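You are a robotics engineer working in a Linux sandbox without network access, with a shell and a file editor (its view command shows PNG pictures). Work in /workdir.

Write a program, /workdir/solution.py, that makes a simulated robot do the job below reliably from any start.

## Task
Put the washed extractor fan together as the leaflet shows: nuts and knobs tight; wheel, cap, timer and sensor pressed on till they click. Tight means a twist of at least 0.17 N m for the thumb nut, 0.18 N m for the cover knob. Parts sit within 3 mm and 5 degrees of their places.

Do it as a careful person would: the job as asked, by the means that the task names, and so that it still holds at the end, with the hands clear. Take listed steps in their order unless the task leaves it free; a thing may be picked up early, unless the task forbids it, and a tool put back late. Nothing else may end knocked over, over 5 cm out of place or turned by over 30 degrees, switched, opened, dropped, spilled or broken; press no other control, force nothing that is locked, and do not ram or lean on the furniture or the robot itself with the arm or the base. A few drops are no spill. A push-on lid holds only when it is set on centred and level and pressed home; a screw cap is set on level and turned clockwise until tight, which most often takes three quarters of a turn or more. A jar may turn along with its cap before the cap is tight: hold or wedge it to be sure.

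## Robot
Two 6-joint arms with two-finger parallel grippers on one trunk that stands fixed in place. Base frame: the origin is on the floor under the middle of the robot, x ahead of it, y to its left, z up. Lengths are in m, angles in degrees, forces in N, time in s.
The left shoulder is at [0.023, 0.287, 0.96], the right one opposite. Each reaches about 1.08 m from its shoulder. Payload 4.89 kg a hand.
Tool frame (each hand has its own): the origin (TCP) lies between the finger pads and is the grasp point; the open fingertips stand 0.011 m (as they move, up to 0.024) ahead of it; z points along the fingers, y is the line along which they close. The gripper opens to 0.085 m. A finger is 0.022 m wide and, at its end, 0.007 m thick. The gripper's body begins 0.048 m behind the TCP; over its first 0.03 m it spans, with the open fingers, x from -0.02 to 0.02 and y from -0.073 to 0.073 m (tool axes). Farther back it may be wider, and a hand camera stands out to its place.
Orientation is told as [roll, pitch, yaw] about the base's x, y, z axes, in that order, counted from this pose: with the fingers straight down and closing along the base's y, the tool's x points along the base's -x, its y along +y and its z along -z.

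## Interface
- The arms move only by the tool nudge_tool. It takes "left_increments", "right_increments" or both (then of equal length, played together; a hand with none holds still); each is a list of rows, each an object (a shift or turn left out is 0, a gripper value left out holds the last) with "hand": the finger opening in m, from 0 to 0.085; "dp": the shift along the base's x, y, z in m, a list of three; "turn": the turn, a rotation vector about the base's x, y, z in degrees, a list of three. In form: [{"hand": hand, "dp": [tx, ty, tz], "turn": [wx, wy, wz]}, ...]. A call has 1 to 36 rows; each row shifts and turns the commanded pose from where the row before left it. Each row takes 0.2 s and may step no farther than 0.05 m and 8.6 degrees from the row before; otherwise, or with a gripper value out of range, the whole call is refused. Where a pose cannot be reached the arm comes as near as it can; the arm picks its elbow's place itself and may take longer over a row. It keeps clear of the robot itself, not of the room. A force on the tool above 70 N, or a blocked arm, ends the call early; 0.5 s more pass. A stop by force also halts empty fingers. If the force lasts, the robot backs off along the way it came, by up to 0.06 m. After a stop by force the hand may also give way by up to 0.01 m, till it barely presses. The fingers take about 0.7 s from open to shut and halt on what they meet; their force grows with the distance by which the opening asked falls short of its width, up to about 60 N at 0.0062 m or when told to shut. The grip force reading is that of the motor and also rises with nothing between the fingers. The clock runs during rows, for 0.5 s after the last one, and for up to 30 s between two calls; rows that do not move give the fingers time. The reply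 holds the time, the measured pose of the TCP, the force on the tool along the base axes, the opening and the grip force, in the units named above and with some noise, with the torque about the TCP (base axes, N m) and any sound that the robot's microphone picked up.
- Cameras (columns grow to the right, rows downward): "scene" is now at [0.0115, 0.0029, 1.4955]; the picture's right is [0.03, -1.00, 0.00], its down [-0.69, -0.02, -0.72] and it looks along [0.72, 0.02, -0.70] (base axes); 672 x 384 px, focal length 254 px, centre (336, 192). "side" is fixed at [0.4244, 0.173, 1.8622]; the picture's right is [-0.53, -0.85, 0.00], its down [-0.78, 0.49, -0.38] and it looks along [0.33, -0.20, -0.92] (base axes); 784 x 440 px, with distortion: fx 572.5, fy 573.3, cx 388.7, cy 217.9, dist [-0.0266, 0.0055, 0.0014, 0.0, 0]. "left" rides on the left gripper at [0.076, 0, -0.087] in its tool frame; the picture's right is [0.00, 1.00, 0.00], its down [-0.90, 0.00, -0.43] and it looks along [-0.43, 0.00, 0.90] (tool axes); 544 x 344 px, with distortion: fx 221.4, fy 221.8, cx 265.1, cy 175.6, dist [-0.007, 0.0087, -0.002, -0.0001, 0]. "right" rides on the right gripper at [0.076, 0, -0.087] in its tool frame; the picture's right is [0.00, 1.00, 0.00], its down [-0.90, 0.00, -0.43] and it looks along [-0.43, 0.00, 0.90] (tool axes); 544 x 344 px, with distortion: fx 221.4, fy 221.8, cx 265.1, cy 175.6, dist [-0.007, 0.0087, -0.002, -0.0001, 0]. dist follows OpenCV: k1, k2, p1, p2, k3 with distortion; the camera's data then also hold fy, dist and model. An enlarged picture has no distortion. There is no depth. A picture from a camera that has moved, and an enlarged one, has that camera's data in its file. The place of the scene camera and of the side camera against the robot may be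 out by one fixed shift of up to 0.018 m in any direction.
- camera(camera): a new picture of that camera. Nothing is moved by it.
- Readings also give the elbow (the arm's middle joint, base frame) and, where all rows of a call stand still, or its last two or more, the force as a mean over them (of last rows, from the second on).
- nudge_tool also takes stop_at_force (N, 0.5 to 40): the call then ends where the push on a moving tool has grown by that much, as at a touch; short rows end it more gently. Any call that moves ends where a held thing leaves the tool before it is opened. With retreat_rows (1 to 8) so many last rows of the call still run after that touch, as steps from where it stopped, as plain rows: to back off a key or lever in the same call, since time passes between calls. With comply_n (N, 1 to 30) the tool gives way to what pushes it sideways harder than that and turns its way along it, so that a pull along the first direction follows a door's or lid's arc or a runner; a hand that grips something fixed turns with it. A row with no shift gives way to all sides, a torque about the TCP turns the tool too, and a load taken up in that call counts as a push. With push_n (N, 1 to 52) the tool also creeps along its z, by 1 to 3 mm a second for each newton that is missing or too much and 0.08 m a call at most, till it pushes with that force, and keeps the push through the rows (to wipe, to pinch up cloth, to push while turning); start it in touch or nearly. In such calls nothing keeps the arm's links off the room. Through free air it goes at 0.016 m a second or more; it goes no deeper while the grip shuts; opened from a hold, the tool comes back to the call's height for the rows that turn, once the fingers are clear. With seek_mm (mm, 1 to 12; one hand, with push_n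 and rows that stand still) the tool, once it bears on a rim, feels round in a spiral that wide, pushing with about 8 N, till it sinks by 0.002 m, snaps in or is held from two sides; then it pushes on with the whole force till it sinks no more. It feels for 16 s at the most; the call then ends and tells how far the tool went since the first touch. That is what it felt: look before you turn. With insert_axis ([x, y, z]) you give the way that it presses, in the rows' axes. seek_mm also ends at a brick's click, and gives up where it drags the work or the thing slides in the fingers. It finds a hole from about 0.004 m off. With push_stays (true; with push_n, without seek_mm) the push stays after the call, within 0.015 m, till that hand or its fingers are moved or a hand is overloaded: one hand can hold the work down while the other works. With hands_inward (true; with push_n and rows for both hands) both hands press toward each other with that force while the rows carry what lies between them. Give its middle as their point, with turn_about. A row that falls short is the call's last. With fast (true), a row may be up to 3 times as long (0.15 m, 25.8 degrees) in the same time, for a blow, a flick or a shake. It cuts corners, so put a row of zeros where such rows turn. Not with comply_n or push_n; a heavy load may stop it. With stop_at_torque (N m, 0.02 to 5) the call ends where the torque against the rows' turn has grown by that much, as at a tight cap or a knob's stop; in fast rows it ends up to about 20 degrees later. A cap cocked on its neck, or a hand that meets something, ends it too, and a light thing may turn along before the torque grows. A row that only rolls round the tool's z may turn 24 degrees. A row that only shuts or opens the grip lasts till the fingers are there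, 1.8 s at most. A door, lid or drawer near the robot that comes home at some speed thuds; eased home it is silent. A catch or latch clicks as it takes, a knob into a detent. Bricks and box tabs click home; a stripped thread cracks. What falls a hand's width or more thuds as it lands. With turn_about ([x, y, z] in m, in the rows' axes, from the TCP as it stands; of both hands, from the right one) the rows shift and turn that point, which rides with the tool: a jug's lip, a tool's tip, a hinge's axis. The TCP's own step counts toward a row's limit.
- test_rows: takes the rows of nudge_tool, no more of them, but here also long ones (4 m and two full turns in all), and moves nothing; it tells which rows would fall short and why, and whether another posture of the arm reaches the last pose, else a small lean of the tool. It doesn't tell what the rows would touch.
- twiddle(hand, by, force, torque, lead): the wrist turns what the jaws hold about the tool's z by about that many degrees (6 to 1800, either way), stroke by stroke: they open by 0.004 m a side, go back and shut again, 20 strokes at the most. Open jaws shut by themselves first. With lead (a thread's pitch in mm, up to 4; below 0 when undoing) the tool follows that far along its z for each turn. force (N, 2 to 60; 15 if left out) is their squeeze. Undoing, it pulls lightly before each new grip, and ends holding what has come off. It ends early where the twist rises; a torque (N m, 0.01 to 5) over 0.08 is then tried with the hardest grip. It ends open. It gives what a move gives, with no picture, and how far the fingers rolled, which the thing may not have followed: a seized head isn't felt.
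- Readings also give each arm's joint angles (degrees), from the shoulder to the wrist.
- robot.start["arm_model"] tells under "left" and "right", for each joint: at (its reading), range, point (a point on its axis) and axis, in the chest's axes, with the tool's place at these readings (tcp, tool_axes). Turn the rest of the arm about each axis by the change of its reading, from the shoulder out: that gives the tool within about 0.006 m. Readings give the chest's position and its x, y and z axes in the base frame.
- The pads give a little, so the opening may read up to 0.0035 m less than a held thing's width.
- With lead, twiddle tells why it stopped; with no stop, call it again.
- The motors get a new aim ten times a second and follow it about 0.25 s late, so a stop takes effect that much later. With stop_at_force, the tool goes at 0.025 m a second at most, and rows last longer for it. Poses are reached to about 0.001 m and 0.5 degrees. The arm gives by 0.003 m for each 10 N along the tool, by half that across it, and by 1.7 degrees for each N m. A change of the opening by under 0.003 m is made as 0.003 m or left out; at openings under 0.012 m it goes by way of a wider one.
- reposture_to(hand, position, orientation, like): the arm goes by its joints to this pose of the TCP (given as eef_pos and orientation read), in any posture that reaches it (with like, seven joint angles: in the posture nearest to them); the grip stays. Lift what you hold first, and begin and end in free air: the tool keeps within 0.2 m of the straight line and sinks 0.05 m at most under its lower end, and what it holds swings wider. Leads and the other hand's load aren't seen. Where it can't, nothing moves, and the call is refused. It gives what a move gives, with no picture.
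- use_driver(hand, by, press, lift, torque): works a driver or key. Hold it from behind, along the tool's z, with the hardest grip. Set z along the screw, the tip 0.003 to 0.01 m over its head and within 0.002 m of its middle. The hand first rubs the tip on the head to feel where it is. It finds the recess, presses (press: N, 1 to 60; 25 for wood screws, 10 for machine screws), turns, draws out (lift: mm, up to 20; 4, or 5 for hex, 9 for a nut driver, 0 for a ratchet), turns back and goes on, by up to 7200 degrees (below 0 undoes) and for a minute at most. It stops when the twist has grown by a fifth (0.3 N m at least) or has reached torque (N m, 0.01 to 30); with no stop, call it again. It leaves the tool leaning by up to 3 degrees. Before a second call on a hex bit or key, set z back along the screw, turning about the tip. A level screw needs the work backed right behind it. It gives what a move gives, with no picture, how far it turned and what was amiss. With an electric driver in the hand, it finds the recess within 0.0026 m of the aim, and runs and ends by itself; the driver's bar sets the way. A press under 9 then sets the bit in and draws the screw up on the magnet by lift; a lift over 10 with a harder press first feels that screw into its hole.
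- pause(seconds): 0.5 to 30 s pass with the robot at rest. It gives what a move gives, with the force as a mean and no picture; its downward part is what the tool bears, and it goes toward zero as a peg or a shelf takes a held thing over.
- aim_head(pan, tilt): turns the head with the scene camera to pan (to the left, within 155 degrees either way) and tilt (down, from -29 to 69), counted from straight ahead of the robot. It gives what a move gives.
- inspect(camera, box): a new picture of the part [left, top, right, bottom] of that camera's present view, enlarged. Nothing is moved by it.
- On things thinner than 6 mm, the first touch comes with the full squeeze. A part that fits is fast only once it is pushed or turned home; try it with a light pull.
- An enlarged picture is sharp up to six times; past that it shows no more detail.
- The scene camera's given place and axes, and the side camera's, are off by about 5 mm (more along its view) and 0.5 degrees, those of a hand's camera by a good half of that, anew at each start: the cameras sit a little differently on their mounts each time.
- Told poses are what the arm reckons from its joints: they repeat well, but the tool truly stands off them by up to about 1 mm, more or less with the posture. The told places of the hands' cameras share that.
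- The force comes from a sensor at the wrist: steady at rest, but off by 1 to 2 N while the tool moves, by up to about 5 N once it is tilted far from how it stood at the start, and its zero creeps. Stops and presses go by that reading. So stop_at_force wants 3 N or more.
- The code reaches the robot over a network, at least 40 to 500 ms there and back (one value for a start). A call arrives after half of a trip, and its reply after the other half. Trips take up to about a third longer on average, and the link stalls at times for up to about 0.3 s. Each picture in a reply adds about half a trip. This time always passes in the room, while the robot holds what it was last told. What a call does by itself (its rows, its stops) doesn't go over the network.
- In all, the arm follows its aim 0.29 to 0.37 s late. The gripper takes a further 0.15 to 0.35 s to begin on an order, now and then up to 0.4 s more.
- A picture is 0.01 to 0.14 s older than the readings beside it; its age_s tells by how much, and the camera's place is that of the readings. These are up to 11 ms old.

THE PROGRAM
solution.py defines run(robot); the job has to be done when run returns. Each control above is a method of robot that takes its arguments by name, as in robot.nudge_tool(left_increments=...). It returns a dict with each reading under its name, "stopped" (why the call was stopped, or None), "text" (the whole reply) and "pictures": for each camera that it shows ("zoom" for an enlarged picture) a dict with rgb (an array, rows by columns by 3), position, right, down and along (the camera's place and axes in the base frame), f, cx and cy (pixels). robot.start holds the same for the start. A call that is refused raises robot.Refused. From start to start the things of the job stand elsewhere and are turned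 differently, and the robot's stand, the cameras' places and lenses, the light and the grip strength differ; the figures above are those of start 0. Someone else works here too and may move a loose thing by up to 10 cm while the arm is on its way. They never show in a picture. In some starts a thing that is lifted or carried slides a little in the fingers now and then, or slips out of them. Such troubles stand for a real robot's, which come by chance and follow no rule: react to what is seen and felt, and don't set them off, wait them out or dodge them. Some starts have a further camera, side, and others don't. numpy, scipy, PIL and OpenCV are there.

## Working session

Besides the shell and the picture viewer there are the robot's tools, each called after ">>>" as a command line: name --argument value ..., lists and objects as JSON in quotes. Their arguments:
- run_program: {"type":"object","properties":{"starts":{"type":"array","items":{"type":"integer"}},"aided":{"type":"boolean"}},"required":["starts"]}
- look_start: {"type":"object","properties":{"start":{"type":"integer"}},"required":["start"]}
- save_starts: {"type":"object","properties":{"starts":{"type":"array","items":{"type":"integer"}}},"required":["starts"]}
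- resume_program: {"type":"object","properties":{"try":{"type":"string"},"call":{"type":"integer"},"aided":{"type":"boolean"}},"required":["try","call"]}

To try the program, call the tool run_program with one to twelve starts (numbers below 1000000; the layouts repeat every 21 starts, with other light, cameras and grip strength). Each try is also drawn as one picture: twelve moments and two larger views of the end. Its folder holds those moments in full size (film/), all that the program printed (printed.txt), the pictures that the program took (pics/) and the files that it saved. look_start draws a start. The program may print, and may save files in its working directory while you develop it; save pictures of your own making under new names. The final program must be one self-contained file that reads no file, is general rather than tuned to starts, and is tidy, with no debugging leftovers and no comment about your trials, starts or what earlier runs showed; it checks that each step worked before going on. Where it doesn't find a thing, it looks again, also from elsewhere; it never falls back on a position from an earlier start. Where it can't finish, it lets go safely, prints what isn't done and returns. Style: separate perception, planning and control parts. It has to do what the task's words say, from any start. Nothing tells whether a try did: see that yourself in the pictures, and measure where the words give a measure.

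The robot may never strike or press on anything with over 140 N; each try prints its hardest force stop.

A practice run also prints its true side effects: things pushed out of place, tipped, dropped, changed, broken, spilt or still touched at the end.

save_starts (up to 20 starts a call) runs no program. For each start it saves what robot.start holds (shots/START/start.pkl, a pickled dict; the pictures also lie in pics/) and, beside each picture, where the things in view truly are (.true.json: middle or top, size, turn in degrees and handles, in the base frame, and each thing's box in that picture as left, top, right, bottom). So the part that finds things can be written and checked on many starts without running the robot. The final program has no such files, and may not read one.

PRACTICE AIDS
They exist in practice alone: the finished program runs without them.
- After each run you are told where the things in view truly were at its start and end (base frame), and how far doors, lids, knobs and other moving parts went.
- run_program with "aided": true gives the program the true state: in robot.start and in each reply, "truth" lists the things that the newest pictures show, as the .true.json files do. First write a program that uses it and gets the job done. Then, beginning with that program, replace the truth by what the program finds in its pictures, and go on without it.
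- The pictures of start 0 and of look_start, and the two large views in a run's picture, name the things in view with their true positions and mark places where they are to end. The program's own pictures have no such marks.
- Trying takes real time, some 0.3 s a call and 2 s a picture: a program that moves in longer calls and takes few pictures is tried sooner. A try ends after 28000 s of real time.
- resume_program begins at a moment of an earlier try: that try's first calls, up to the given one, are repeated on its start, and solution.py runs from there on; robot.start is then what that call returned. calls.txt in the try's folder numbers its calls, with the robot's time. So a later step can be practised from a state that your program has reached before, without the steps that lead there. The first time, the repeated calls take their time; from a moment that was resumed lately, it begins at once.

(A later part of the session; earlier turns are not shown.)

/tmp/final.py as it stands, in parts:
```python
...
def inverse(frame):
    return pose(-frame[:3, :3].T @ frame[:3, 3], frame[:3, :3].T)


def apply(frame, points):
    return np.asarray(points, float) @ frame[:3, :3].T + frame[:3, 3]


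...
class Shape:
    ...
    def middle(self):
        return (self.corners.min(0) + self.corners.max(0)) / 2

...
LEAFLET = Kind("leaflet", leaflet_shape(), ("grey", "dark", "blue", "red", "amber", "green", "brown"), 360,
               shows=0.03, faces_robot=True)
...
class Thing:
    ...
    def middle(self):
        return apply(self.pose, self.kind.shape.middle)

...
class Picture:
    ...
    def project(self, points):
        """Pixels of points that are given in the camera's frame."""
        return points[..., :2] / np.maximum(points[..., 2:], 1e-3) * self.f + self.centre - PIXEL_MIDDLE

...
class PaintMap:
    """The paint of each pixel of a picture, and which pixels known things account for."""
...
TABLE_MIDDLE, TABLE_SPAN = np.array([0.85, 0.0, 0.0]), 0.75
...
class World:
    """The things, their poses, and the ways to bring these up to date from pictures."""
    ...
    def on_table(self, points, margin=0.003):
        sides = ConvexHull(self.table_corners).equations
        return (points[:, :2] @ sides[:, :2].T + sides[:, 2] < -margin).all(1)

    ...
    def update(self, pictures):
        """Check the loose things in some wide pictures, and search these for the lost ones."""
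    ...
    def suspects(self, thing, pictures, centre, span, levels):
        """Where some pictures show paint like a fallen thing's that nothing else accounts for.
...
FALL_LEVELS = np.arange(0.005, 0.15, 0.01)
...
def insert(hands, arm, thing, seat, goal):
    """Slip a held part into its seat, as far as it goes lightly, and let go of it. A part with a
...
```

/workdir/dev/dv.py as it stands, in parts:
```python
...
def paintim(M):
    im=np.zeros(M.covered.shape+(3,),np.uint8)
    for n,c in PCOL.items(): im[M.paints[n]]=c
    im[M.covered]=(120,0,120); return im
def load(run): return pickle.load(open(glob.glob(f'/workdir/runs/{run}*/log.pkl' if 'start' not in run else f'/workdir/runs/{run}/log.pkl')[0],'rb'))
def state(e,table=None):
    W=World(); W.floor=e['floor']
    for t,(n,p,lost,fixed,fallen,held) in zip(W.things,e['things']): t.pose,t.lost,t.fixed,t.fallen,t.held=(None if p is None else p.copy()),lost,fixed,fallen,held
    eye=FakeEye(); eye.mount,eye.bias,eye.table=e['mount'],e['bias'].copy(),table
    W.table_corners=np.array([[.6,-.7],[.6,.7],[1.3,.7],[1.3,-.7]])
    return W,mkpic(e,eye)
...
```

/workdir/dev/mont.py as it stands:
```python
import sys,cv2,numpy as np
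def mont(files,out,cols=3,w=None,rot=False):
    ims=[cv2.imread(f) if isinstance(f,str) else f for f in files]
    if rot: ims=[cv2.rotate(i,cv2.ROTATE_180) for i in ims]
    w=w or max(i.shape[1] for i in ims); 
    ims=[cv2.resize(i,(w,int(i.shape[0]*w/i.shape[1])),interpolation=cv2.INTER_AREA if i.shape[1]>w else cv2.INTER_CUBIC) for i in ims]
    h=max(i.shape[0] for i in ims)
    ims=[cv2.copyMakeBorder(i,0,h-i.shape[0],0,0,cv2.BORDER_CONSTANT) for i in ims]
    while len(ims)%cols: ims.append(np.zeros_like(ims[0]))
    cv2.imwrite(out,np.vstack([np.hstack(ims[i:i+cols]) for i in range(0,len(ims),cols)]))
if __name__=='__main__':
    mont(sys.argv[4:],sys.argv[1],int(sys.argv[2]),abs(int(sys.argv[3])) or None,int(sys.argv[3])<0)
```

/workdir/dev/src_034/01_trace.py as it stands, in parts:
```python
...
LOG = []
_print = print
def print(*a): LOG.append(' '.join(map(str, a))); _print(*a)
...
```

```bash
cd /workdir/runs/035_start77 && ls && grep -n -i "cap" trace.txt | head -60 && cat printed.txt | tail -20
```

```text
calls.txt
film
film.png
log.pkl
pics
printed.txt
solution.py
trace.txt
6:  [11] not found cap  0.00
25:  [19] not found cap  0.00
39:  [32] not found cap  0.00
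54:  [37] not found cap  0.00
90:  [44] not found cap  0.00
127:  [52] not found cap  0.00
150:  [66] not found cap  0.00
151:  [66] suspects cap [[0.572, -0.296, 0.745], [0.572, -0.276, 0.775], [0.574, -0.312, 0.795], [0.576, -0.324, 0.835], [0.576, -0.232, 0.865], [0.576, -0.226, 0.875]]
152:  [69] suspects cap [[0.572, -0.298, 0.765], [0.548, -0.3, 0.819], [0.586, -0.324, 0.825], [0.582, -0.286, 0.801]]
153:  [69] examine cap [ 0.5851 -0.3268  0.8222] down [0.9874 0.0049 0.1581] low 73.07 support 0.25 share 0.59 evidence -34.93
154:  [69] examine cap [ 0.5851 -0.3268  0.8222] down [0.9873 0.0055 0.1586] low 73.05 support 0.25 share 0.60 evidence -35.33
155:  [69] examine cap [ 0.5869 -0.3279  0.8229] down [0.9961 0.0116 0.0876] low 73.84 support 0.19 share 0.53 evidence -42.20
156:  [69] examine cap [ 0.5852 -0.3277  0.821 ] down [ 0.9787 -0.0077 -0.205 ] low 70.96 support 0.23 share 0.64 evidence -42.25
157:  [72] suspects cap [[0.59, -0.338, 0.865], [0.582, -0.32, 0.814], [0.55, -0.304, 0.841], [0.56, -0.298, 0.811]]
158:  [72] examine cap [ 0.5928 -0.3373  0.8755] down [-0.1282  0.0109  0.9917] low 128.87 support 0.23 share 0.43 evidence -27.63
159:  [72] examine cap [ 0.5923 -0.3371  0.8791] down [-0.1064 -0.0131 -0.9942] low 132.15 support 0.23 share 0.44 evidence -28.60
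160:  [72] examine cap [ 0.5928 -0.337   0.8734] down [-0.0875  0.0095  0.9961] low 126.99 support 0.22 share 0.44 evidence -30.22
161:  [72] examine cap [ 0.5925 -0.337   0.8763] down [-0.093   0.0132 -0.9956] low 129.50 support 0.23 share 0.47 evidence -31.26
168:  [80] not found cap  0.00
169:  [80] suspects cap [[0.572, -0.298, 0.745], [0.59, -0.37, 0.825], [0.592, -0.378, 0.835], [0.594, -0.388, 0.845], [0.6, -0.406, 0.865], [0.598, -0.398, 0.855]]
170:  [83] suspects cap [[0.588, -0.344, 0.831]]
171:  [83] examine cap [ 0.5863 -0.3449  0.8274] down [ 0.9715  0.0004 -0.2369] low 77.20 support 0.28 share 0.62 evidence -27.76
172:  [83] examine cap [ 0.5862 -0.345   0.8272] down [ 0.9716  0.0004 -0.2367] low 77.05 support 0.28 share 0.62 evidence -27.83
173:  [83] examine cap [ 0.5871 -0.3445  0.8273] down [ 0.9716 -0.0005  0.2364] low 78.17 support 0.27 share 0.64 evidence -30.71
174:  [83] examine cap [ 0.5918 -0.3451  0.8261] down [0.9836 0.003  0.1804] low 76.95 support 0.18 share 0.60 evidence -50.37
175:  [86] suspects cap [[0.59, -0.352, 0.841]]
176:  [86] examine cap [ 0.5896 -0.3532  0.8359] down [0.9714 0.0001 0.2375] low 86.77 support 0.27 share 0.65 evidence -32.91
177:  [86] examine cap [ 0.5896 -0.3532  0.836 ] down [ 0.9713 -0.      0.2378] low 86.90 support 0.27 share 0.65 evidence -33.00
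178:  [86] examine cap [ 0.5888 -0.3532  0.8361] down [ 0.9711 -0.0002 -0.2386] low 85.98 support 0.26 share 0.62 evidence -34.07
179:  [86] examine cap [ 0.5934 -0.3529  0.8348] down [0.9846 0.0028 0.175 ] low 85.63 support 0.19 share 0.61 evidence -48.81
180:Trying again: the cap is nowhere to be seen
187:  [96] not found cap  0.00
188:  [96] suspects cap [[0.572, -0.296, 0.745], [0.574, -0.312, 0.795], [0.576, -0.324, 0.835], [0.576, -0.232, 0.865], [0.576, -0.226, 0.875], [0.576, -0.238, 0.855]]
189:  [99] suspects cap [[0.572, -0.298, 0.765], [0.548, -0.3, 0.819], [0.586, -0.324, 0.825], [0.582, -0.316, 0.801], [0.58, -0.286, 0.798]]
190:  [99] examine cap [ 0.585  -0.3283  0.8236] down [ 0.9987 -0.0063 -0.0497] low 74.29 support 0.26 share 0.59 evidence -31.02
191:  [99] examine cap [ 0.585  -0.3284  0.8246] down [0.9981 0.0053 0.0609] low 75.52 support 0.25 share 0.54 evidence -31.40
192:  [99] examine cap [ 0.585  -0.3283  0.8236] down [ 0.9989 -0.0062 -0.0463] low 74.34 support 0.26 share 0.59 evidence -31.55
193:  [99] examine cap [ 0.5868 -0.3299  0.8238] down [ 0.9985 -0.0121 -0.0534] low 74.51 support 0.20 share 0.58 evidence -43.38
194:  [102] suspects cap [[0.59, -0.338, 0.865], [0.55, -0.304, 0.841], [0.582, -0.318, 0.808], [0.562, -0.298, 0.805]]
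195:  [102] examine cap [ 0.5871 -0.3411  0.8621] down [ 0.7384  0.0284 -0.6738] low 111.45 support 0.24 share 0.55 evidence -34.45
196:  [102] examine cap [ 0.5871 -0.3411  0.8621] down [ 0.7396  0.0318 -0.6723] low 111.45 support 0.24 share 0.56 evidence -34.99
197:  [102] examine cap [ 0.5862 -0.3419  0.8617] down [ 0.7962 -0.015   0.6048] low 112.21 support 0.22 share 0.54 evidence -36.39
198:  [102] examine cap [ 0.5884 -0.3419  0.8641] down [ 0.7451  0.0443 -0.6655] low 113.36 support 0.21 share 0.54 evidence -39.43
205:  [110] not found cap  0.00
206:  [110] suspects cap [[0.572, -0.296, 0.745], [0.59, -0.37, 0.825], [0.592, -0.378, 0.835], [0.594, -0.388, 0.845], [0.6, -0.406, 0.865], [0.598, -0.398, 0.855]]
207:  [113] suspects cap [[0.588, -0.344, 0.828], [0.59, -0.354, 0.843], [0.592, -0.36, 0.855]]
208:  [113] examine cap [ 0.5861 -0.3431  0.8272] down [ 0.9718  0.0035 -0.236 ] low 77.00 support 0.27 share 0.59 evidence -30.44
209:  [113] examine cap [ 0.5861 -0.3431  0.8272] down [ 0.9717  0.0035 -0.2361] low 77.01 support 0.26 share 0.59 evidence -30.86
210:  [113] examine cap [ 0.5869 -0.3429  0.8269] down [ 0.9717 -0.004   0.236 ] low 77.77 support 0.26 share 0.60 evidence -32.03
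211:  [113] examine cap [ 0.5921 -0.3432  0.8253] down [0.9831 0.0013 0.1829] low 76.14 support 0.18 share 0.58 evidence -49.79
212:  [116] suspects cap [[0.59, -0.352, 0.841], [0.594, -0.368, 0.865]]
213:  [116] examine cap [ 0.5888 -0.3521  0.8376] down [ 0.9715  0.0002 -0.237 ] low 87.48 support 0.27 share 0.60 evidence -29.28
214:  [116] examine cap [ 0.5889 -0.3521  0.8377] down [ 0.9715  0.0002 -0.2369] low 87.53 support 0.27 share 0.60 evidence -29.31
215:  [116] examine cap [ 0.5896 -0.3522  0.8372] down [ 0.9715 -0.0003  0.2371] low 88.12 support 0.26 share 0.62 evidence -32.54
216:  [116] examine cap [ 0.583  -0.3527  0.8388] down [0.9847 0.0021 0.1745] low 89.72 support 0.19 share 0.62 evidence -50.71
217:Trying again: the cap is nowhere to be seen
224:  [126] not found cap  0.00
225:  [126] suspects cap [[0.572, -0.296, 0.745], [0.572, -0.276, 0.775], [0.574, -0.314, 0.805], [0.576, -0.324, 0.835], [0.576, -0.238, 0.855], [0.576, -0.232, 0.865]]
226:  [129] suspects cap [[0.548, -0.3, 0.826], [0.586, -0.328, 0.835], [0.582, -0.318, 0.805], [0.574, -0.3, 0.775], [0.58, -0.288, 0.799]]
227:  [129] examine cap [ 0.5864 -0.3308  0.8333] down [0.9841 0.0064 0.1777] low 84.15 support 0.25 share 0.53 evidence -29.95
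Trying again: the cap is nowhere to be seen
Trying again: the cap is nowhere to be seen
Trying again: the cap is nowhere to be seen
Trying again: the cap is nowhere to be seen
Trying again: the cap is nowhere to be seen
Trying again: the cap is nowhere to be seen
Trying again: the cap is nowhere to be seen
Giving up: the cap is nowhere to be seen. Not fitted: cap, sensor, timer, filter, cover, knob, knob.
real 1852 cpu 145
```

```bash
cd /workdir/dev && cat src/35_finding.py && cat dv.py
```

```text
# ======================================================================================
# Perception: finding things by their paint and outline
# ======================================================================================

# log(red / green) and log(blue / green), counted from the table's green
PAINTS = {"table": (0, 0), "grey": (0.13, 0.19), "brown": (0.26, 0.02), "amber": (0.33, -0.62),
          "red": (0.8, 0.1), "blue": (-0.3, 0.5), "green": (-0.45, -0.16)}
DARK = -0.2

Guess = namedtuple("Guess", "score pose shown")


def outline_mask(size, polygons):
    mask = np.zeros((size[1], size[0]), np.uint8)
    for polygon in polygons:
        corners = cv2.convexHull(np.clip(polygon * 8, -1e6, 1e6).round().astype(np.int32))
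        cv2.fillConvexPoly(mask, corners, 1, cv2.LINE_8, 3)
    return mask


def grown(mask, by):
    return cv2.dilate(mask, cv2.getStructuringElement(cv2.MORPH_ELLIPSE, (2 * by + 1, 2 * by + 1)))


def large_patches(mask):
    """A mask without its rim, and without the patches that are small beside its largest."""
    _, labels, stats, _ = cv2.connectedComponentsWithStats(cv2.erode(mask.astype(np.uint8), np.ones((7, 7))))
    areas = np.r_[0, stats[1:, cv2.CC_STAT_AREA]]
    return (areas > 0.1 * areas.max())[labels]


def log_colours(picture):
    log = np.log(cv2.GaussianBlur(picture.rgb.astype(np.float32), (0, 0), 0.8) + 8)
    return np.dstack([log[..., 0] - log[..., 1], log[..., 2] - log[..., 1], log.mean(2)])


def table_colour(picture):
    """The log colour of the table in a picture, or None where too little of it shows."""
    colours = log_colours(picture).reshape(-1, 3)
    green = colours[np.abs(colours[:, 0] + colours[:, 1] + 0.42) < 0.17]
    return np.median(green, 0) if len(green) > 0.08 * len(colours) else None


class PaintMap:
    """The paint of each pixel of a picture, and which pixels known things account for."""

    def __init__(self, picture):
        self.picture = picture
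        colours = log_colours(picture) - picture.eye.table
        nearest = np.argmin([np.hypot(colours[..., 0] - r, colours[..., 1] - b) for r, b in PAINTS.values()], 0)
        self.paints = {name: nearest == index for index, name in enumerate(PAINTS)}
        self.paints["dark"] = self.paints["grey"] & (colours[..., 2] < DARK)
        self.paints["grey"] &= ~self.paints["dark"]
        self.table_top = np.argwhere(large_patches(self.paints["table"]))[:, ::-1]
        beyond = grown(outline_mask(picture.size, [self.table_top] if len(self.table_top) else []), 3) == 0
        self.covered = beyond & self.painted(("grey", "brown"))
        self.cover(picture.gripper.hulls, picture.tool, ("grey", "dark", "brown"))

    def painted(self, paints):
        return np.any([self.paints[name] for name in paints], 0)

    def cover(self, hulls, where, paints, margin=0.004):
        picture = self.picture
        in_camera = inverse(picture.camera) @ where
        hulls = [apply(in_camera, hull) for hull in hulls]
        mask = outline_mask(picture.size, [picture.project(hull) for hull in hulls if hull[:, 2].max() > 0.02])
        distance = max(np.linalg.norm(in_camera[:3, 3]), 0.1)
        self.covered |= grown(mask, 1 + int(margin * picture.f / distance)).astype(bool) & self.painted(paints)

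    def layers(self, kind):
        """Per pixel: has the kind's paint, tells against an outline there, and can be judged
        inside an outline and outside it."""
        painted = self.painted(kind.paints)
        against = np.where(painted, 1, 0.5 * ~self.paints["table"]) * ~self.covered
        layers = [painted & ~self.covered, against, ~self.covered, ~(painted & self.covered)]
        return np.dstack(layers).astype(np.float32)


def patch_middles(paint_maps, kind, centre, span, levels, most):
    """The likeliest middles of a kind's paint and size that is not accounted for, within span of a
    point. Each lies on the one of these levels on which the pictures agree best."""
    cell = max(min(kind.shape.radius / 6, span / 20), 0.002)
    half, size = int(span / cell) + 1, int(kind.shape.radius / cell) | 1
    owns = [paint_map.layers(kind)[..., 0] for paint_map in paint_maps]
    views = [(paint_map.picture, np.dstack([own, np.ones_like(own)])) for paint_map, own in zip(paint_maps, owns)]
    merits = []
    for level in levels:
        flats = [picture.flattened(layers, (*centre[:2], level), half, cell) for picture, layers in views]
        own, count = cv2.split(sum(flats))
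        own = own / np.maximum(count, min(len(views), 2))
        merits.append(cv2.GaussianBlur(own, (0, 0), size / 3) - 0.7 * cv2.GaussianBlur(own, (0, 0), size))
    merit, level = np.max(merits, 0), np.asarray(levels)[np.argmax(merits, 0)]
    rows, columns = np.nonzero((merit == cv2.dilate(merit, np.ones((size, size)))) & (merit > 0.12))
    order = np.argsort(-merit[rows, columns])[:most]
    return np.c_[centre[:2] + (np.c_[columns, rows] - half) * cell, level[rows, columns]][order]


class Search:
    """Slides the outlines of one kind of thing over a picture, flattened onto a level plane."""

    BAND = 4

    def __init__(self, paint_map, kind, floor):
        self.paint_map, self.picture, self.kind, self.floor = paint_map, paint_map.picture, kind, floor
        self.eye = self.picture.camera[:3, 3]
        self.level = floor + min(kind.shape.middle[2] - kind.shape.corners[:, 2].min(), 0.03)
        self.cell = max(kind.shape.radius / 30, 0.7 * MM)
        self.layers = paint_map.layers(kind)

    def cast(self, points):
        """Where points show on the plane."""
        drop = np.maximum(self.eye[2] - points[:, 2:], 0.25 * (self.eye[2] - self.level))
        return self.eye[:2] + (points[:, :2] - self.eye[:2]) * (self.eye[2] - self.level) / drop

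    def slide(self, where, span):
        """The best shift of a pose, by up to span, and how well its outline then matches."""
        middle = apply(where, self.kind.shape.middle)
        polygons = [(self.cast(apply(where, hull)) - middle[:2]) / self.cell for hull in self.kind.shape.hulls]
        corners = np.vstack(polygons)
        centre = np.round((corners.min(0) + corners.max(0)) / 2)
        half, play = int(np.abs(corners - centre).max()) + self.BAND + 2, int(span / self.cell)
        inside = outline_mask((2 * half + 1,) * 2, [polygon - centre + half for polygon in polygons])
        band = grown(inside, self.BAND + 1) - grown(inside, 1)
        spot = np.r_[middle[:2] + centre * self.cell, self.level]
        own, against, seen, beside = cv2.split(self.picture.flattened(self.layers, spot, half + play, self.cell))

        def share(layer, mask):
            return cv2.matchTemplate(layer, (mask / mask.sum()).astype(np.float32), cv2.TM_CCORR)

        shown = share(seen, inside)
        filled = share(own, inside) / np.maximum(shown, self.kind.shows)
        scores = filled * (1 - (share(against, band) + 0.02) / (share(beside, band) + 0.02))
        _, score, _, at = cv2.minMaxLoc(scores)
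        return Guess(score, shifted(where, np.r_[(np.array(at) - play) * self.cell, 0]), shown[play, play])

    def poses_at(self, spot):
        """The poses that match best near a spot, one for each way that the thing may lie."""
        kind, guesses = self.kind, []
        for down in kind.lies:
            tries = [self.slide(kind.resting(down, yaw, np.r_[spot[:2], self.floor]), 0.6 * kind.shape.radius)
                     for yaw in kind.yaws(down, 15)]
            scores = np.array([guess.score for guess in tries])
            peaks = (scores >= np.roll(scores, 1)) & (scores >= np.roll(scores, -1)) & (scores > 0.75 * scores.max())
            guesses += [self.slide(guess.pose, 0.2 * kind.shape.radius) for guess, peak in zip(tries, peaks) if peak]
        return sorted(guesses, key=lambda guess: -guess.score)

    def find(self, centre, span):
        """For each likely patch within span of a point its poses, the best one first."""
        spots = patch_middles([self.paint_map], self.kind, centre, span, [self.level], 4)
        return list(filter(None, map(self.poses_at, spots)))
import pickle,glob,sys,time,os,json
sys.path.insert(0,'/workdir/dev')
from mont import mont
_src=''.join(open(f).read() for f in sorted(glob.glob('/workdir/dev/src/*.py')) if '99_' not in f)
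open('/tmp/all.py','w').write(_src)
exec(compile(_src,'/tmp/all.py','exec'))
np.set_printoptions(precision=3,suppress=True,linewidth=200)
def big(pic,scale): return cv2.resize(pic.rgb[:,:,::-1],None,fx=scale,fy=scale,interpolation=cv2.INTER_CUBIC)
def draw(im,pic,shape,T,screens=(),col=(0,255,255)):
    scale=im.shape[1]/pic.size[0]
    _,px,_,_=visible_wires(Sight(pic,shape,None,screens),T)
    for p in (px+0.5)*scale-0.5: cv2.circle(im,(int(p[0]*16),int(p[1]*16)),12,col,-1,cv2.LINE_AA,4)
    return im
def drawhulls(im,pic,shape,T,col=(0,255,255)):
    scale=im.shape[1]/pic.size[0]
    for h in shape.hulls:
        px=np.clip((pic.project(apply(T,h))+.5)*scale-.5,-9e3,9e3)
        cv2.polylines(im,[cv2.convexHull(px.astype(np.int32))],True,col,1,cv2.LINE_AA)
    return im
NAMES={'fan motor':'motor','thumb nut':'nut','shaft cap':'cap','filter cassette':'filter','humidity sensor':'sensor','blower wheel':'wheel','timer module':'timer','cover knob':'knob','fan cover':'cover','leaflet':'leaflet'}
def truepose(t):
    n=NAMES[t['name']]; c=np.array(t['centre']); h=t['size'][2]/2
    if n=='timer' and t['tilt']>80: return pose(c,rot_z(t['yaw']+180)@rot_x(-90))@pose([0,0,-.017])
    if n=='sensor' and t['tilt']>80: return pose(c,rot_z(t['yaw'])@rot_y(90))@pose([0,0,-.017])
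    return pose([c[0],c[1],0.74 if abs(c[2]-h-0.74)<0.0012 else c[2]-h],rot_z(t['yaw']+(90 if n=='leaflet' else 0)))
def survey_log(k): return pickle.load(open(f'/workdir/runs/014_start{k}/log.pkl','rb'))
def alltruth(L):
    return list({(t['name'],tuple(t['centre'])):t for e in L for t in e['truth']}.values())
KINDS={'motor':MOTOR,'nut':NUT,'cap':CAP,'filter':FILTER,'sensor':SENSOR,'wheel':WHEEL,'timer':TIMER,'knob':KNOB,'cover':COVER,'leaflet':LEAFLET}
class FakeEye:
    def __init__(s): s.mount=CAMERA_MOUNT; s.table=None; s.bias=np.zeros(3)
def mkpic(e,eye,gap=0.085):
    p=Picture(e['pic'],e['pos'],e.get('gap',gap),eye)
    if 'dist' in e['pic']:
        c=table_colour(p)
        if c is not None: eye.table=c
    return p
PCOL={'table':(0,90,0),'grey':(200,200,200),'dark':(60,60,60),'brown':(60,100,150),'amber':(0,200,255),'red':(0,0,255),'blue':(255,0,0),'green':(0,255,0)}
def paintim(M):
    im=np.zeros(M.covered.shape+(3,),np.uint8)
    for n,c in PCOL.items(): im[M.paints[n]]=c
    im[M.covered]=(120,0,120); return im
def load(run): return pickle.load(open(glob.glob(f'/workdir/runs/{run}*/log.pkl' if 'start' not in run else f'/workdir/runs/{run}/log.pkl')[0],'rb'))
def state(e,table=None):
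    W=World(); W.floor=e['floor']
    for t,(n,p,lost,fixed,fallen,held) in zip(W.things,e['things']): t.pose,t.lost,t.fixed,t.fallen,t.held=(None if p is None else p.copy()),lost,fixed,fallen,held
    eye=FakeEye(); eye.mount,eye.bias,eye.table=e['mount'],e['bias'].copy(),table
    W.table_corners=np.array([[.6,-.7],[.6,.7],[1.3,.7],[1.3,-.7]])
    return W,mkpic(e,eye)
class FArm:
    def __init__(s,h,tool=None):
        st=pickle.load(open(f'/workdir/shots/0/start.pkl','rb')); s.side=h; s.linkage=Linkage(st['arm_model'][h],pose(st['chest position'])); s.tool=tool
def overlay(e,scale=1,W=None):
    W0,p=state(e); W=W or W0; im=big(p,scale)
    for t in W.things:
        if not t.lost:
            T=t.pose if t.held is None else p.tool@t.held
            draw(im,p,t.kind.shape,inverse(p.camera)@T,W.screens(p,t,T))
    return im
```

```bash
cd /workdir/dev && sed -n 1,60p ../runs/035_start77/trace.txt | cut -c1-220; cat > /tmp/a.py <<'E'
from dv import *
L=load('035_start77')
print(len(L))
for i,e in enumerate(L[:12]):
    print(i, e.keys() if i==0 else '', e.get('pos'), [ (t['name'],t['centre']) for t in e['truth'] if 'cap' in t['name']])
E
python -c "import sys; sys.path.insert(0,'.'); exec(open('/tmp/a.py').read())" | cut -c1-400
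```

```text
  [11] found base plate [ 0.7635 -0.0999  0.8085] 0.51
  [11] found cover [0.7912 0.2375 0.7983] 0.65
  [11] found leaflet [ 1.083  -0.081   0.8725] 0.57
  [11] found wheel [ 0.9154 -0.4341  0.756 ] 0.74
  [11] found timer [ 0.618  -0.1738  0.753 ] 0.77
  [11] not found cap  0.00
  [11] found thumb nut [ 0.616  -0.3534  0.7465] 0.60
  [11] found thumb nut [ 0.9149 -0.2792  0.7465] 0.51
  [11] found sensor [ 0.6545 -0.06    0.749 ] 0.51
  [11] found filter [ 0.7382 -0.5175  0.765 ] 0.61
  [11] found motor [ 0.7472 -0.3334  0.784 ] 0.61
  [11] found knob [ 0.6024 -0.1012  0.75  ] 0.63
  [11] found knob [0.6727 0.0872 0.75  ] 0.60
    [19] confirm base plate score 0.92 shown 0.98 support 0.78 share 0.57 moved [ 3.19 -0.42]
    [19] confirm cover score 0.95 shown 1.00 support 0.87 share 0.45 moved [ 2.14 -0.96]
    [19] confirm wheel score 0.96 shown 0.77 support 0.84 share 0.47 moved [-0.27  0.56]
    [19] confirm timer score 0.83 shown 1.00 support 0.76 share 0.99 moved [2.74 0.49]
    [19] confirm thumb nut score 0.88 shown 1.00 support 0.84 share 0.45 moved [ 2.63 -2.85]
    [19] confirm thumb nut score 0.84 shown 1.00 support 0.79 share 0.56 moved [0.37 3.34]
    [19] confirm sensor score 0.79 shown 0.95 support 0.73 share 0.61 moved [ 1.99 -2.03]
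    [19] confirm filter score 0.93 shown 1.00 support 0.79 share 0.74 moved [0.99 2.04]
    [19] confirm motor score 0.91 shown 1.00 support 0.74 share 0.69 moved [-0.13  0.04]
    [19] confirm knob score 0.25 shown 1.00 support 0.78 share 0.66 moved [1.93 0.31]
    [19] confirm knob score 0.69 shown 1.00 support 0.79 share 0.66 moved [1.16 1.85]
  [19] not found cap  0.00
  [23] calibrate [-0.22  0.69  3.61  0.06  0.22  0.07 -1.56  0.3  -0.17] support 0.84
    [25] right 160.10 11 {'stop_at_force': 4} [ 0.7056 -0.0351  0.7881] [ 0.  -0.3 20.6] F [ 0.1 -0.2  0.5] T -0.02 gap 0.00 stopped in row 7: 
  [25] calibrate [-0.09  0.17 -0.22  0.02  0.03 -0.06 -0.02  0.01  0.06] support 0.80
  [25] mount [-0.31  0.86  3.4 ] [0.0804 0.2474 0.0071] bias [ 0.0213 -0.0104 -0.1   ] plate [ 0.7651 -0.1     0.764 ] -0.05
  [29] calibrate [ 0.42  0.63 -0.28 -0.05 -0.   -0.01 -0.39 -0.3   0.1 ] support 0.80
    [31] left 202.80 11 {'stop_at_force': 4} [ 0.7045 -0.0353  0.7876] [  0.2   0.2 -25.2] F [-0.2 -0.5  0.2] T 0.01 gap 0.00 stopped in row 8: 
  [31] calibrate [ 0.55 -0.16  0.29 -0.   -0.14  0.14  0.01 -0.   -0.18] support 0.78
  [31] mount [0.9616 0.4703 0.0069] [-0.0493 -0.1372  0.1275] bias [0.3874 0.3005 0.4   ] plate [ 0.7651 -0.1     0.764 ] -0.12
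[31] plan motor right cost 0.50 gap 26.00 grasp [  0.     0.     0.   -16.16] to [ 0.7652 -0.084   0.764 ] [ 0.    0.    0.   14.88] True
    [32] confirm thumb nut score 0.92 shown 0.98 support 0.78 share 0.45 moved [-0.97  3.27]
    [32] confirm thumb nut score 0.94 shown 0.96 support 0.00 share 0.00 moved [ 2.8 -2.1]
    [32] confirm filter score 0.88 shown 1.00 support 0.67 share 0.74 moved [-1.77 -0.77]
    [32] confirm motor score 0.88 shown 0.99 support 0.73 share 0.67 moved [ 2.78 -0.37]
  [32] not found cap  0.00
  [33] measure motor support 0.79 share 0.67 moved [-0.3   0.24] turn -0.38
[33] plan motor right cost 0.50 gap 26.00 grasp [  0.     0.     0.   -16.19] to [ 0.7652 -0.084   0.764 ] [ 0.    0.    0.   14.88] True
  [34] measure motor support 0.73 share 0.64 moved [ 0.34 -0.24] turn 0.05
    [34] right 227.70 17 {'stop_at_force': 5} [ 0.7501 -0.3338  0.7978] [  0.3  -0.2 -16. ] F [-0.1 -0.2 -0.2] T 0.01 gap 26.00
  [35] held motor [ 0.33 -0.26 -0.04  0.11  0.87  0.1 ] support 0.76 share 0.43 | free [ 0.51 -0.3  -0.58  0.1   0.63 -7.88] 0.78
  [35] align [ 0.04 -0.13] support 0.82 evidence 171.11 bias [ 0.0213 -0.0104 -0.1   ]
    [35] right 245.20 13 {'stop_at_force': 6} [ 0.7654 -0.0838  0.8221] [ 0.4 -0.6 14.7] F [ 0.1  0.3 -2. ] T 0.00 gap 15.60 stopped in row 13: 
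[35] inserted to 0.24 off [-0.34  0.16]
  [36] align [-0.02 -0.08] support 0.76 evidence 186.21 bias [-0.02    0.1211 -0.1   ]
  [36] seated motor [-0.01  0.01  0.35  0.38  0.12 -0.06] height 0.35 support 0.76 share 0.62
[36] DONE motor 0.35 251.20
[36] plan thumb nut right cost 0.50 gap 34.00 grasp [0.   0.   0.   0.05] to [ 0.8072 -0.0841  0.7965] [ 0.    0.    0.   14.88] True
    [37] confirm wheel score 0.92 shown 1.00 support 0.85 share 0.85 moved [0.75 0.97]
    [37] confirm thumb nut score 0.90 shown 1.00 support 0.70 share 0.53 moved [ 0.85 -1.78]
  [37] not found cap  0.00
  [38] measure thumb nut support 0.92 share 0.56 moved [ 0.5  -0.07] turn 14.66
[38] plan thumb nut right cost 0.50 gap 34.00 grasp [ 0.    0.    0.   14.29] to [ 0.8072 -0.0841  0.7965] [ 0.    0.    0.   14.88] True
  [39] measure thumb nut support 0.92 share 0.53 moved [-0.18  0.35] turn 0.46
    [39] right 264.40 6 {'stop_at_force': 5} [ 0.9163 -0.2776  0.7671] [ 0.2 -0.3 14.9] F [ 0.1 -0.3 -0.2] T -0.02 gap 34.10
  [40] held thumb nut [-0.07 -0.27  0.03  0.02 -0.29 -0.02] support 0.92 share 0.43 | free [-0.1  -0.31 -0.35  0.01  2.79 -0.08] 0.90
  [40] align [0.09 0.18] support 0.81 evidence 61.71 bias [ 0.0009  0.2027 -0.1   ]
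297Traceback (most recent call last):
  File "<string>", line 1, in <module>
    import sys; sys.path.insert(0,'.'); exec(open('/tmp/a.py').read())
                                        ~~~~^^^^^^^^^^^^^^^^^^^^^^^^^^
  File "<string>", line 5, in <module>
TypeError: 'NoneType' object is not iterable
```

```bash
cd /workdir/dev && cat src/80_job.py; cat src/01_trace* src/02_debug*
```

```text
# ======================================================================================
# The job
# ======================================================================================

ATTEMPTS = 14


def choose(world, seat):
    """The loose part for a seat that lies nearest to it."""
    loose = [thing for thing in world.things if thing.kind is seat.kind and not thing.fixed]
    place = world.seat_poses(seat)[0, :3, 3]
    return min(loose, key=lambda thing: np.inf if thing.pose is None else np.linalg.norm(thing.middle - place))


def measure_base(hands, seat):
    """Measure the part that another is to sit on."""
    base = hands.world.base_of(seat)
    arm, tool = hands.planner().upright_tool(base.pose[:3, 3] + UP * 0.14, 0.05, range(0, 360, 15), [hands.working])
    hands.travel(arm, tool, 0.05)
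    hands.world.measure(base, hands.look_at_seated(arm, base))


def bring(hands, thing, seat):
    """Get a part into its seat, by way of the table where it has to be turned or handed on."""
    for _ in range(8):
        if thing.lost:
            hands.find_again(thing, hands.world.seat_poses(seat)[0])
        if hands.world.pose_in_seat(thing, seat) is not None:
            thing.pose, thing.fixed = hands.world.pose_in_seat(thing, seat), True
            return
        plan = take(hands, thing, seat)
        if plan is None:
            drag(hands, thing)
        elif plan.seats:
            return insert(hands, plan.arm, thing, seat, plan.goal)
        else:
            set_down(hands, plan.arm, thing, plan.goal)
    raise Setback(f"the {thing.kind.name} does not get to its seat")


def fit_part(hands, thing, seat):
    """Do one of the leaflet's steps, or what is left of it."""
    if not thing.fixed:
        bring(hands, thing, seat)
    if seat.press_gap is not None and not thing.clicked:
        press(hands, thing, seat)
    if seat.torque is not None:
        screw(hands, thing, seat)
    check_home(hands, thing, seat)


def free_hand(hands):
    """Get the hand at work empty and open again after a setback."""
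    arm = hands.working
    if arm is None:
        return
    thing = arm.load
    if thing and arm.gap > 0.002:
        put_aside(hands, arm, thing)
    elif thing:
        thing.pose, thing.held, arm.load = arm.tool @ thing.held, None, None
        thing.pose = shifted(thing.pose, UP * (hands.world.floor - thing.floor))
        thing.lost = thing.fallen = True
    elif arm.reading("gripper_force") > 5 and arm.gap > 0.003:
        arm.set_gap(open_gap(arm.gap))


def persist(hands, step):
    """Try a step till it works; the last setback is passed on."""
    for attempt in range(ATTEMPTS):
        try:
            if attempt:
                free_hand(hands)
            return step()
        except Setback as setback:
            if attempt == ATTEMPTS - 1:
                raise
            print(f"Trying again: {setback}")


def get_ready(hands):
    """Find the things, and calibrate both hands on the base plate."""
    for arm in hands.arms:
        hands.park(arm)
    hands.search(hands.world.things)
    if hands.world.plate.lost:
        raise Setback("the base plate is nowhere to be seen")
    for arm in reversed(hands.arms):
        hands.calibrate(arm)


def withdraw(hands):
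    """Leave the hands empty and clear of the work."""
    try:
        persist(hands, lambda: free_hand(hands))
        persist(hands, lambda: hands.working and hands.park(hands.working))
    except Setback as setback:
        print(f"The hands are not clear: {setback}")


def run(robot):
    hands = Hands(robot, World())
    steps = list(LEAFLET_STEPS[:STEPS])
    try:
        persist(hands, partial(get_ready, hands))
        while steps:
            seat = steps[0]
            if seat.kind is WHEEL:
                persist(hands, partial(measure_base, hands, seat))
            persist(hands, partial(fit_part, hands, choose(hands.world, seat), seat))
            steps.pop(0)
    except Setback as setback:
        print(f"Giving up: {setback}. Not fitted: {', '.join(seat.kind.name for seat in steps)}.")
    withdraw(hands)


TRACE = 2
LOG = []
_print = print
def print(*a): LOG.append(' '.join(map(str, a))); _print(*a)
def trace(level, *items):
    if level <= TRACE:
        LOG.append(' '.join(map(str, ('  ' * level + f'[{len(SHOTS) - 1}]', *(f'{i:.2f}' if isinstance(i, (float, np.floating)) else np.array2string(i, precision=4 if np.abs(i).max() < 1.5 and i.size == 3 else 2, suppress_small=True, max_line_width=200) if isinstance(i, np.ndarray) else i for i in items)))))
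import pickle, time
STEPS = 99
SHOTS = []
class Recorder:
    def __init__(self, robot): self._r = robot
    def __getattr__(self, name):
        f = getattr(self._r, name)
        if name not in ('camera', 'inspect'): return f
        def g(**k):
            r = f(**k); TRUTH[0] = r.get('truth'); return r
        return g
TRUTH = [None]
```

```bash
cd /workdir/dev && cat > /tmp/a.py <<'E'
from dv import *
import dv
L=load('035_start77')
dv._print(len(L), L[0].keys())
ims=[]
for i in list(range(0,20))+[32,37,44,52,66,69]:
    e=L[i]
    tr=[t for t in (e['truth'] or []) if 'cap' in t['name']]
    dv._print(i, np.round(e.get('pos'),3) if e.get('pos') is not None else None, e['pic']['rgb'].shape, [(t['centre'],t.get('tilt')) for t in tr])
E
python -c "import sys; sys.path.insert(0,'.'); exec(open('/tmp/a.py').read())" | cut -c1-300; cat src/65_hands.py
```

```text
297 dict_keys(['pic', 'pos', 'gap', 'hand', 'mount', 'bias', 'floor', 'truth', 'things'])
0 [0.556 0.073 1.092] (344, 544, 3) []
1 [ 0.479 -0.372  1.064] (344, 544, 3) []
2 [0.661 0.42  1.06 ] (344, 544, 3) [([0.572, -0.296, 0.746], 0)]
3 [0.839 0.4   1.06 ] (344, 544, 3) [([0.572, -0.296, 0.746], 0)]
4 [0.781 0.1   1.06 ] (344, 544, 3) [([0.572, -0.296, 0.746], 0)]
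5 [0.8  0.1  1.06] (344, 544, 3) [([0.572, -0.296, 0.746], 0)]
6 [0.66 0.08 1.06] (344, 544, 3) [([0.572, -0.296, 0.746], 0)]
7 [ 0.66 -0.42  1.06] (344, 544, 3) [([0.572, -0.296, 0.746], 0)]
8 [ 0.84 -0.4   1.06] (344, 544, 3) [([0.572, -0.296, 0.746], 0)]
9 [ 0.78 -0.1   1.06] (344, 544, 3) [([0.572, -0.296, 0.746], 0)]
10 [ 0.8  -0.1   1.06] (344, 544, 3) [([0.572, -0.296, 0.746], 0)]
11 [ 0.66 -0.08  1.06] (344, 544, 3) [([0.572, -0.296, 0.746], 0)]
12 [0.7   0.601 1.06 ] (344, 544, 3) [([0.572, -0.296, 0.746], 0)]
13 [0.86  0.249 1.06 ] (344, 544, 3) [([0.572, -0.296, 0.746], 0)]
14 [0.8  0.05 1.06] (344, 544, 3) [([0.572, -0.296, 0.746], 0)]
15 [0.64  0.199 1.06 ] (344, 544, 3) [([0.572, -0.296, 0.746], 0)]
16 [ 0.701 -0.601  1.061] (344, 544, 3) [([0.572, -0.296, 0.746], 0)]
17 [ 0.86  -0.249  1.06 ] (344, 544, 3) [([0.572, -0.296, 0.746], 0)]
18 [ 0.801 -0.05   1.06 ] (344, 544, 3) [([0.572, -0.296, 0.746], 0)]
19 [ 0.639 -0.199  1.06 ] (344, 544, 3) [([0.572, -0.296, 0.746], 0)]
32 [ 0.747 -0.333  0.909] (344, 544, 3) [([0.572, -0.296, 0.746], 0)]
37 [ 0.915 -0.276  0.871] (344, 544, 3) [([0.572, -0.296, 0.746], 0)]
44 [ 0.618 -0.354  0.87 ] (344, 544, 3) [([0.572, -0.296, 0.746], 0)]
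52 [ 0.916 -0.432  0.87 ] (344, 544, 3) [([0.572, -0.296, 0.746], 0)]
66 [ 0.66  -0.08   1.061] (344, 544, 3) [([0.572, -0.296, 0.746], 0)]
69 [ 0.574 -0.312  0.891] (346, 544, 3) [([0.572, -0.296, 0.746], 0)]


# ======================================================================================
# Control: moving and looking among the things
# ======================================================================================

PARKING = (0.42, 0.58, 1.1)
SURVEY_HEIGHT = 1.06
# x, y (toward the arm's own side), yaw and pitch of the tool
SURVEYS = (((0.66, 0.42, 0, 0), (0.84, 0.40, 0, 0), (0.78, 0.10, 0, -30), (0.80, 0.10, 0, 0), (0.66, 0.08, 0, 0)),
           ((0.70, 0.60, -60, 0), (0.86, 0.25, 90, 0), (0.80, 0.05, 150, 0), (0.64, 0.20, -90, 0)))
LOOKING_RANGE = 0.9
FALL_LEVELS = np.arange(0.005, 0.15, 0.01)
BARE_SPOT = np.array([-60, 65, 0]) * MM


class Hands:
    """Both arms; one is at work while the other waits aside."""

    def __init__(self, robot, world):
        self.world = world
        self.arms = [Arm(robot, side) for side in ("left", "right")]
        self.working = None

    def planner(self, subject=None):
        return Planner(self.world, self.arms, subject)

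    def fly(self, arm, target, gap=None):
        """Go to a pose by a safe way; the fingers change their gap once they are above things."""
        poses, risen = self.planner().flight(arm, target, [arm.gap] + ([] if gap is None else [gap]))
        arm.follow(poses, gap, risen)

    def park(self, arm):
        self.fly(arm, arm.linkage.facing(np.multiply(PARKING, (1, arm.outward, 1))))

    def travel(self, arm, target, gap=None):
        if self.working not in (None, arm):
            self.park(self.working)
        self.working = arm
        self.fly(arm, target, gap)

    def carry(self, arm, thing, target):
        arm.follow(self.planner(thing).carry(arm, arm.linkage.leaned(target, 0.003)))

    def survey(self, stations):
        """Look the table over with both hands."""
        pictures = []
        for arm in self.arms:
            for x, y, yaw, pitch in stations:
                station = pose((x, y * arm.outward, SURVEY_HEIGHT), tool_rotation(yaw * arm.outward, pitch))
                self.travel(arm, arm.linkage.leaned(station), gap=0)
                pictures.append(arm.eye.wide())
        self.world.update(pictures)
        return pictures

    def search(self, things):
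        """Survey the table, from more and more places, till these things are found."""
        for stations in SURVEYS:
            if any(thing.lost for thing in things):
                self.survey(stations)

    def calibrate(self, arm):
        """Learn a camera's mount and its hand's bias from views of the plate and a touch on it."""
        plate, eye, pictures = self.world.plate, arm.eye, []
        for height, roll in ((0.29, 0), (0.17, 130), (0.17, 0), (0.17, -130)):
            self.travel(arm, arm.linkage.leaned(arm.linkage.facing(plate.pose[:3, 3] + UP * height, roll)), gap=0)
            pictures.append(eye.zoom(plate.corners, 0.01))
        self.world.calibrate(eye, pictures, (10, 7, 4, 2.5, 1.5, 1))
        spot = apply(plate.pose, BARE_SPOT) + UP * tip_reach(0)
        bearing = arm.linkage.posture(pose(spot, TOOL_DOWN)).bearing
        for rolls in (range(-160, 0, 10), range(0, 161, 10)):
            _, tool = self.planner().upright_tool(spot + UP * 0.01, 0, bearing - np.array(rolls), [arm])
            self.travel(arm, tool)
            pictures.append(eye.wide())
        if not arm.feel(shifted(tool, -UP * 0.02), 4):
            raise Setback("the base plate was not felt")
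        eye.bias[2] += spot[2] - arm.tool[2, 3]
        self.world.calibrate(eye, pictures, (2.5, 1.5, 1, 0.7, 0.5))
        trace(1, 'mount', (inverse(CAMERA_MOUNT) @ eye.mount)[:3, 3] / MM, turn_vector((inverse(CAMERA_MOUNT) @ eye.mount)[:3, :3]), 'bias', eye.bias / MM, 'plate', plate.pose[:3, 3], heading(plate.pose[:3, 0]))

    def views(self, spot, height, gap):
        """Go over a spot with the hand that is nearer, and turn that hand three ways; gives its eye each time."""
        arm = min(self.arms, key=lambda arm: np.linalg.norm(arm.linkage.base - spot) - 0.1 * (arm is self.working))
        position = self.planner().lookout(spot, height)
        away = (position - arm.linkage.base) * (1, 1, 0)
        position -= away * max(1 - LOOKING_RANGE / np.linalg.norm(away), 0)
        for roll in (-120, 0, 120):
            self.travel(arm, arm.linkage.leaned(arm.linkage.facing(position, roll)), gap)
            yield arm.eye

    def look_round(self, spot):
        pictures = [eye.wide() for eye in self.views(np.r_[spot[:2], self.world.floor], 0.24, 0)]
        self.world.update(pictures)
        return pictures

    def examine(self, thing, spot, hunch=None):
        """See from close by, and from three sides, whether and how a thing lies near a spot."""
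        margin = thing.kind.shape.radius + 0.015
        pictures = [eye.zoom(spot[None], margin) for eye in self.views(spot, margin + 0.07, 0.06)]
        return self.world.examine(thing, pictures, spot, thing.pose if hunch is None else hunch)

    def spotted(self, thing, pictures):
        """Whether some wide pictures have shown a lost thing, or lead to it."""
        if thing.lost:
            spots = self.world.suspects(thing, pictures, TABLE_MIDDLE, TABLE_SPAN, self.world.floor + FALL_LEVELS)
            return any(self.examine(thing, spot) for spot in spots[:2])
        return True

    def find_again(self, thing, home):
        """Look for a lost thing round the place where it was, at its home if that is near, and all over the table."""
        if thing.pose is not None:
            if self.spotted(thing, self.look_round(thing.middle)):
                return
            spot = apply(home, thing.kind.shape.middle)
            if thing.fallen and np.linalg.norm((spot - thing.middle)[:2]) < 0.12 and self.examine(thing, spot, home):
                return
        if not any(self.spotted(thing, self.survey(stations)) for stations in SURVEYS):
            raise Setback(f"the {thing.kind.name} is nowhere to be seen")

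    def look_at_loose(self, arm, thing, yaw, gap):
        """From above a loose thing, bring its pose and those of its neighbours up to date."""
        seen_at = thing.middle
        top = np.r_[seen_at[:2], max(thing.corners[:, 2].max(), self.world.floor + 0.05)]
        self.travel(arm, arm.linkage.leaned(pose(self.planner().lookout(top, 0.08), tool_rotation(yaw))), gap)
        self.world.update([arm.eye.wide()])
        if thing.lost or np.linalg.norm(thing.middle - seen_at) > 0.025:
            raise Setback(f"the {thing.kind.name} is not where it was")
        self.world.measure(thing, arm.eye.zoom(thing.corners, 0.008), best_view=True)

    def look_at_seated(self, arm, thing):
        """A picture of a thing on the plate, from where a hand is, in which the plate lines up."""
        picture = arm.eye.zoom(thing.corners, 0.02)
        self.world.align(picture, thing)
        return picture
```

```bash
cd /workdir/dev && cat > /tmp/a.py <<'E'
from dv import *
import dv
L=load('035_start77')
ims=[]
P=np.array([[.572,-.296,.746]])
tab=None
for i in [7,11,16,19,44,69]:
    e=L[i]
    W,p=state(e,tab)
    if p.eye.table is None: p.eye.table=tab
    tab=p.eye.table
    px=p.project(apply(inverse(p.camera),P))[0]
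    dv._print(i,px)
    x,y=int(px[0]),int(px[1]); r=30 if i<40 else (60 if i<60 else 150)
    M=PaintMap(p)
    def crop(im):
        im=cv2.copyMakeBorder(im,200,200,200,200,cv2.BORDER_CONSTANT)
        return cv2.resize(im[y+200-r:y+200+r,x+200-r:x+200+r],(240,240),interpolation=cv2.INTER_CUBIC)
    try: ims.append(np.vstack([crop(p.rgb[:,:,::-1].copy()),crop(paintim(M))]))
    except Exception as ex: dv._print(ex)
cv2.imwrite('/tmp/v.png',np.hstack(ims))
E
python -c "import sys; sys.path.insert(0,'.'); exec(open('/tmp/a.py').read())" | cut -c1-300
```

```text
7 [341.527  62.211]
11 [129.965  62.1  ]
16 [386.107 209.917]
19 [306.624  55.107]
44 [329.046 103.743]
69 [215.631   4.727]
```

View /tmp/v.png

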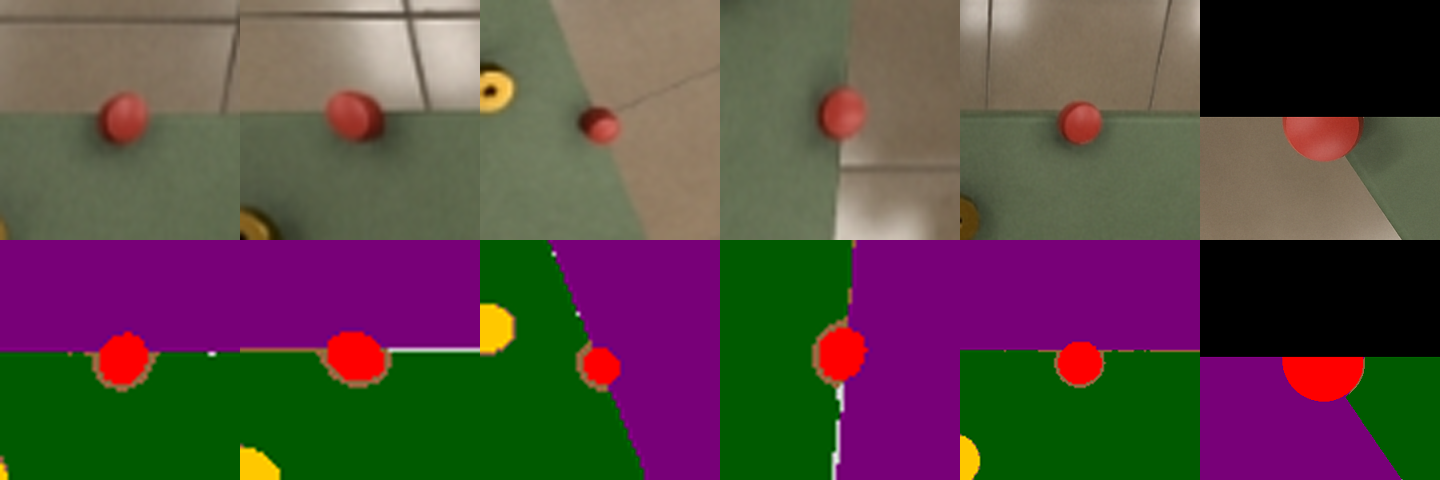

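```bash
cd /workdir/dev && grep -n "on_table\|table_corners" src/*.py; cat > /tmp/a.py <<'E'
from dv import *
import dv,glob
runs=['035_start77','035_start75','035_start76','035_start78','035_start80','035_start82','035_start85','034_start63','034_start66','034_start70']
for run in runs:
    L=load(run)
    W=World(); pics=[]; tab={}
    for i in range(2,12):
        e=L[i]; _,p=state(e,tab.get(e['hand']))
        if p.eye.table is None: p.eye.table=tab[e['hand']]
        tab[e['hand']]=p.eye.table; pics.append(p)
    out={}
    for m in (0.003,-0.008):
        W=World(); W.on_table=(lambda pts,margin=m,W=W: World.on_table(W,pts,margin))
        dv.LOG.clear(); W.update(pics)
        out[m]=[None if t.lost else t.middle.round(3) for t in W.things]
    diff=[(t.kind.name,a,b) for t,a,b in zip(W.things,out[.003],out[-.008]) if (a is None)!=(b is None) or (a is not None and np.abs(a-b).max()>.002)]
    sides=ConvexHull(W.table_corners).equations
    dist=lambda P:(P[:,:2]@sides[:,:2].T+sides[:,2]).max(1)
    dv._print(run,'diff',diff,'nearest edge mm',[(t.kind.name,round(dist(t.middle[None])[0]*1e3,1)) for t in W.things if not t.lost and dist(t.middle[None])[0]>-.012])
    for t in W.things[1:]:
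        if t.kind is LEAFLET or t.lost: continue
        t.lost=True
        S=W.suspects(t,pics,TABLE_MIDDLE,TABLE_SPAN,W.floor+FALL_LEVELS); t.lost=False
        d=dist(S); ok=np.linalg.norm(S[:,:2]-t.middle[:2],axis=1)<t.kind.shape.radius
        band=d>-.003
        if band[:2].any(): dv._print('   ',t.kind.name,'true',ok.astype(int),'band',band.astype(int))
E
time python -c "import sys; sys.path.insert(0,'.'); exec(open('/tmp/a.py').read())" | cut -c1-300
```

```text
src/40_world.py:71:        self.table_corners = np.zeros((0, 2))
src/40_world.py:92:    def on_table(self, points, margin=0.003):
src/40_world.py:93:        sides = ConvexHull(self.table_corners).equations
src/40_world.py:135:                if guesses[0].score > LIKELY and self.on_table(guesses[0].pose[None, :3, 3])[0]:
src/40_world.py:180:        corners = np.vstack([self.table_corners, seen])
src/40_world.py:182:            self.table_corners = corners[ConvexHull(corners).vertices]
src/40_world.py:199:        return spots[self.on_table(spots)]
src/55_plans.py:135:        spots = spots[self.world.on_table(spots, radius + 0.02)]
src/55_plans.py:138:        merit = 0.1 * roomy.sum(0) + 0.2 * self.world.on_table(spots, 0.08) - distance
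src/55_plans.py:162:                way += 0.5 * (not self.world.on_table(spot[None], 0.08)[0])
src/55_plans.py:197:            if blocked.max() <= blocked[0] and not blocked[-1] and self.world.on_table(way[-1], 0.03).all():
src/55_plans.py:309:        near_edge = ~self.world.on_table(middles, 0.04 + self.subject.kind.shape.radius)
035_start77 diff [('cap', None, array([ 0.571, -0.296,  0.746]))] nearest edge mm [('cap', np.float64(1.3))]
    cap true [1 0 0 0 0 0] band [1 1 1 1 1 1]
035_start75 diff [] nearest edge mm []
035_start76 diff [] nearest edge mm []
035_start78 diff [] nearest edge mm []
035_start80 diff [] nearest edge mm []
035_start82 diff [] nearest edge mm []
035_start85 diff [] nearest edge mm []
    knob true [1 0 0 0 0] band [0 1 1 1 1]
034_start63 diff [] nearest edge mm []
    motor true [1 0] band [0 1]
034_start66 diff [] nearest edge mm []
034_start70 diff [] nearest edge mm []
real	7m21.111s
user	7m24.144s
sys	0m9.969s
```

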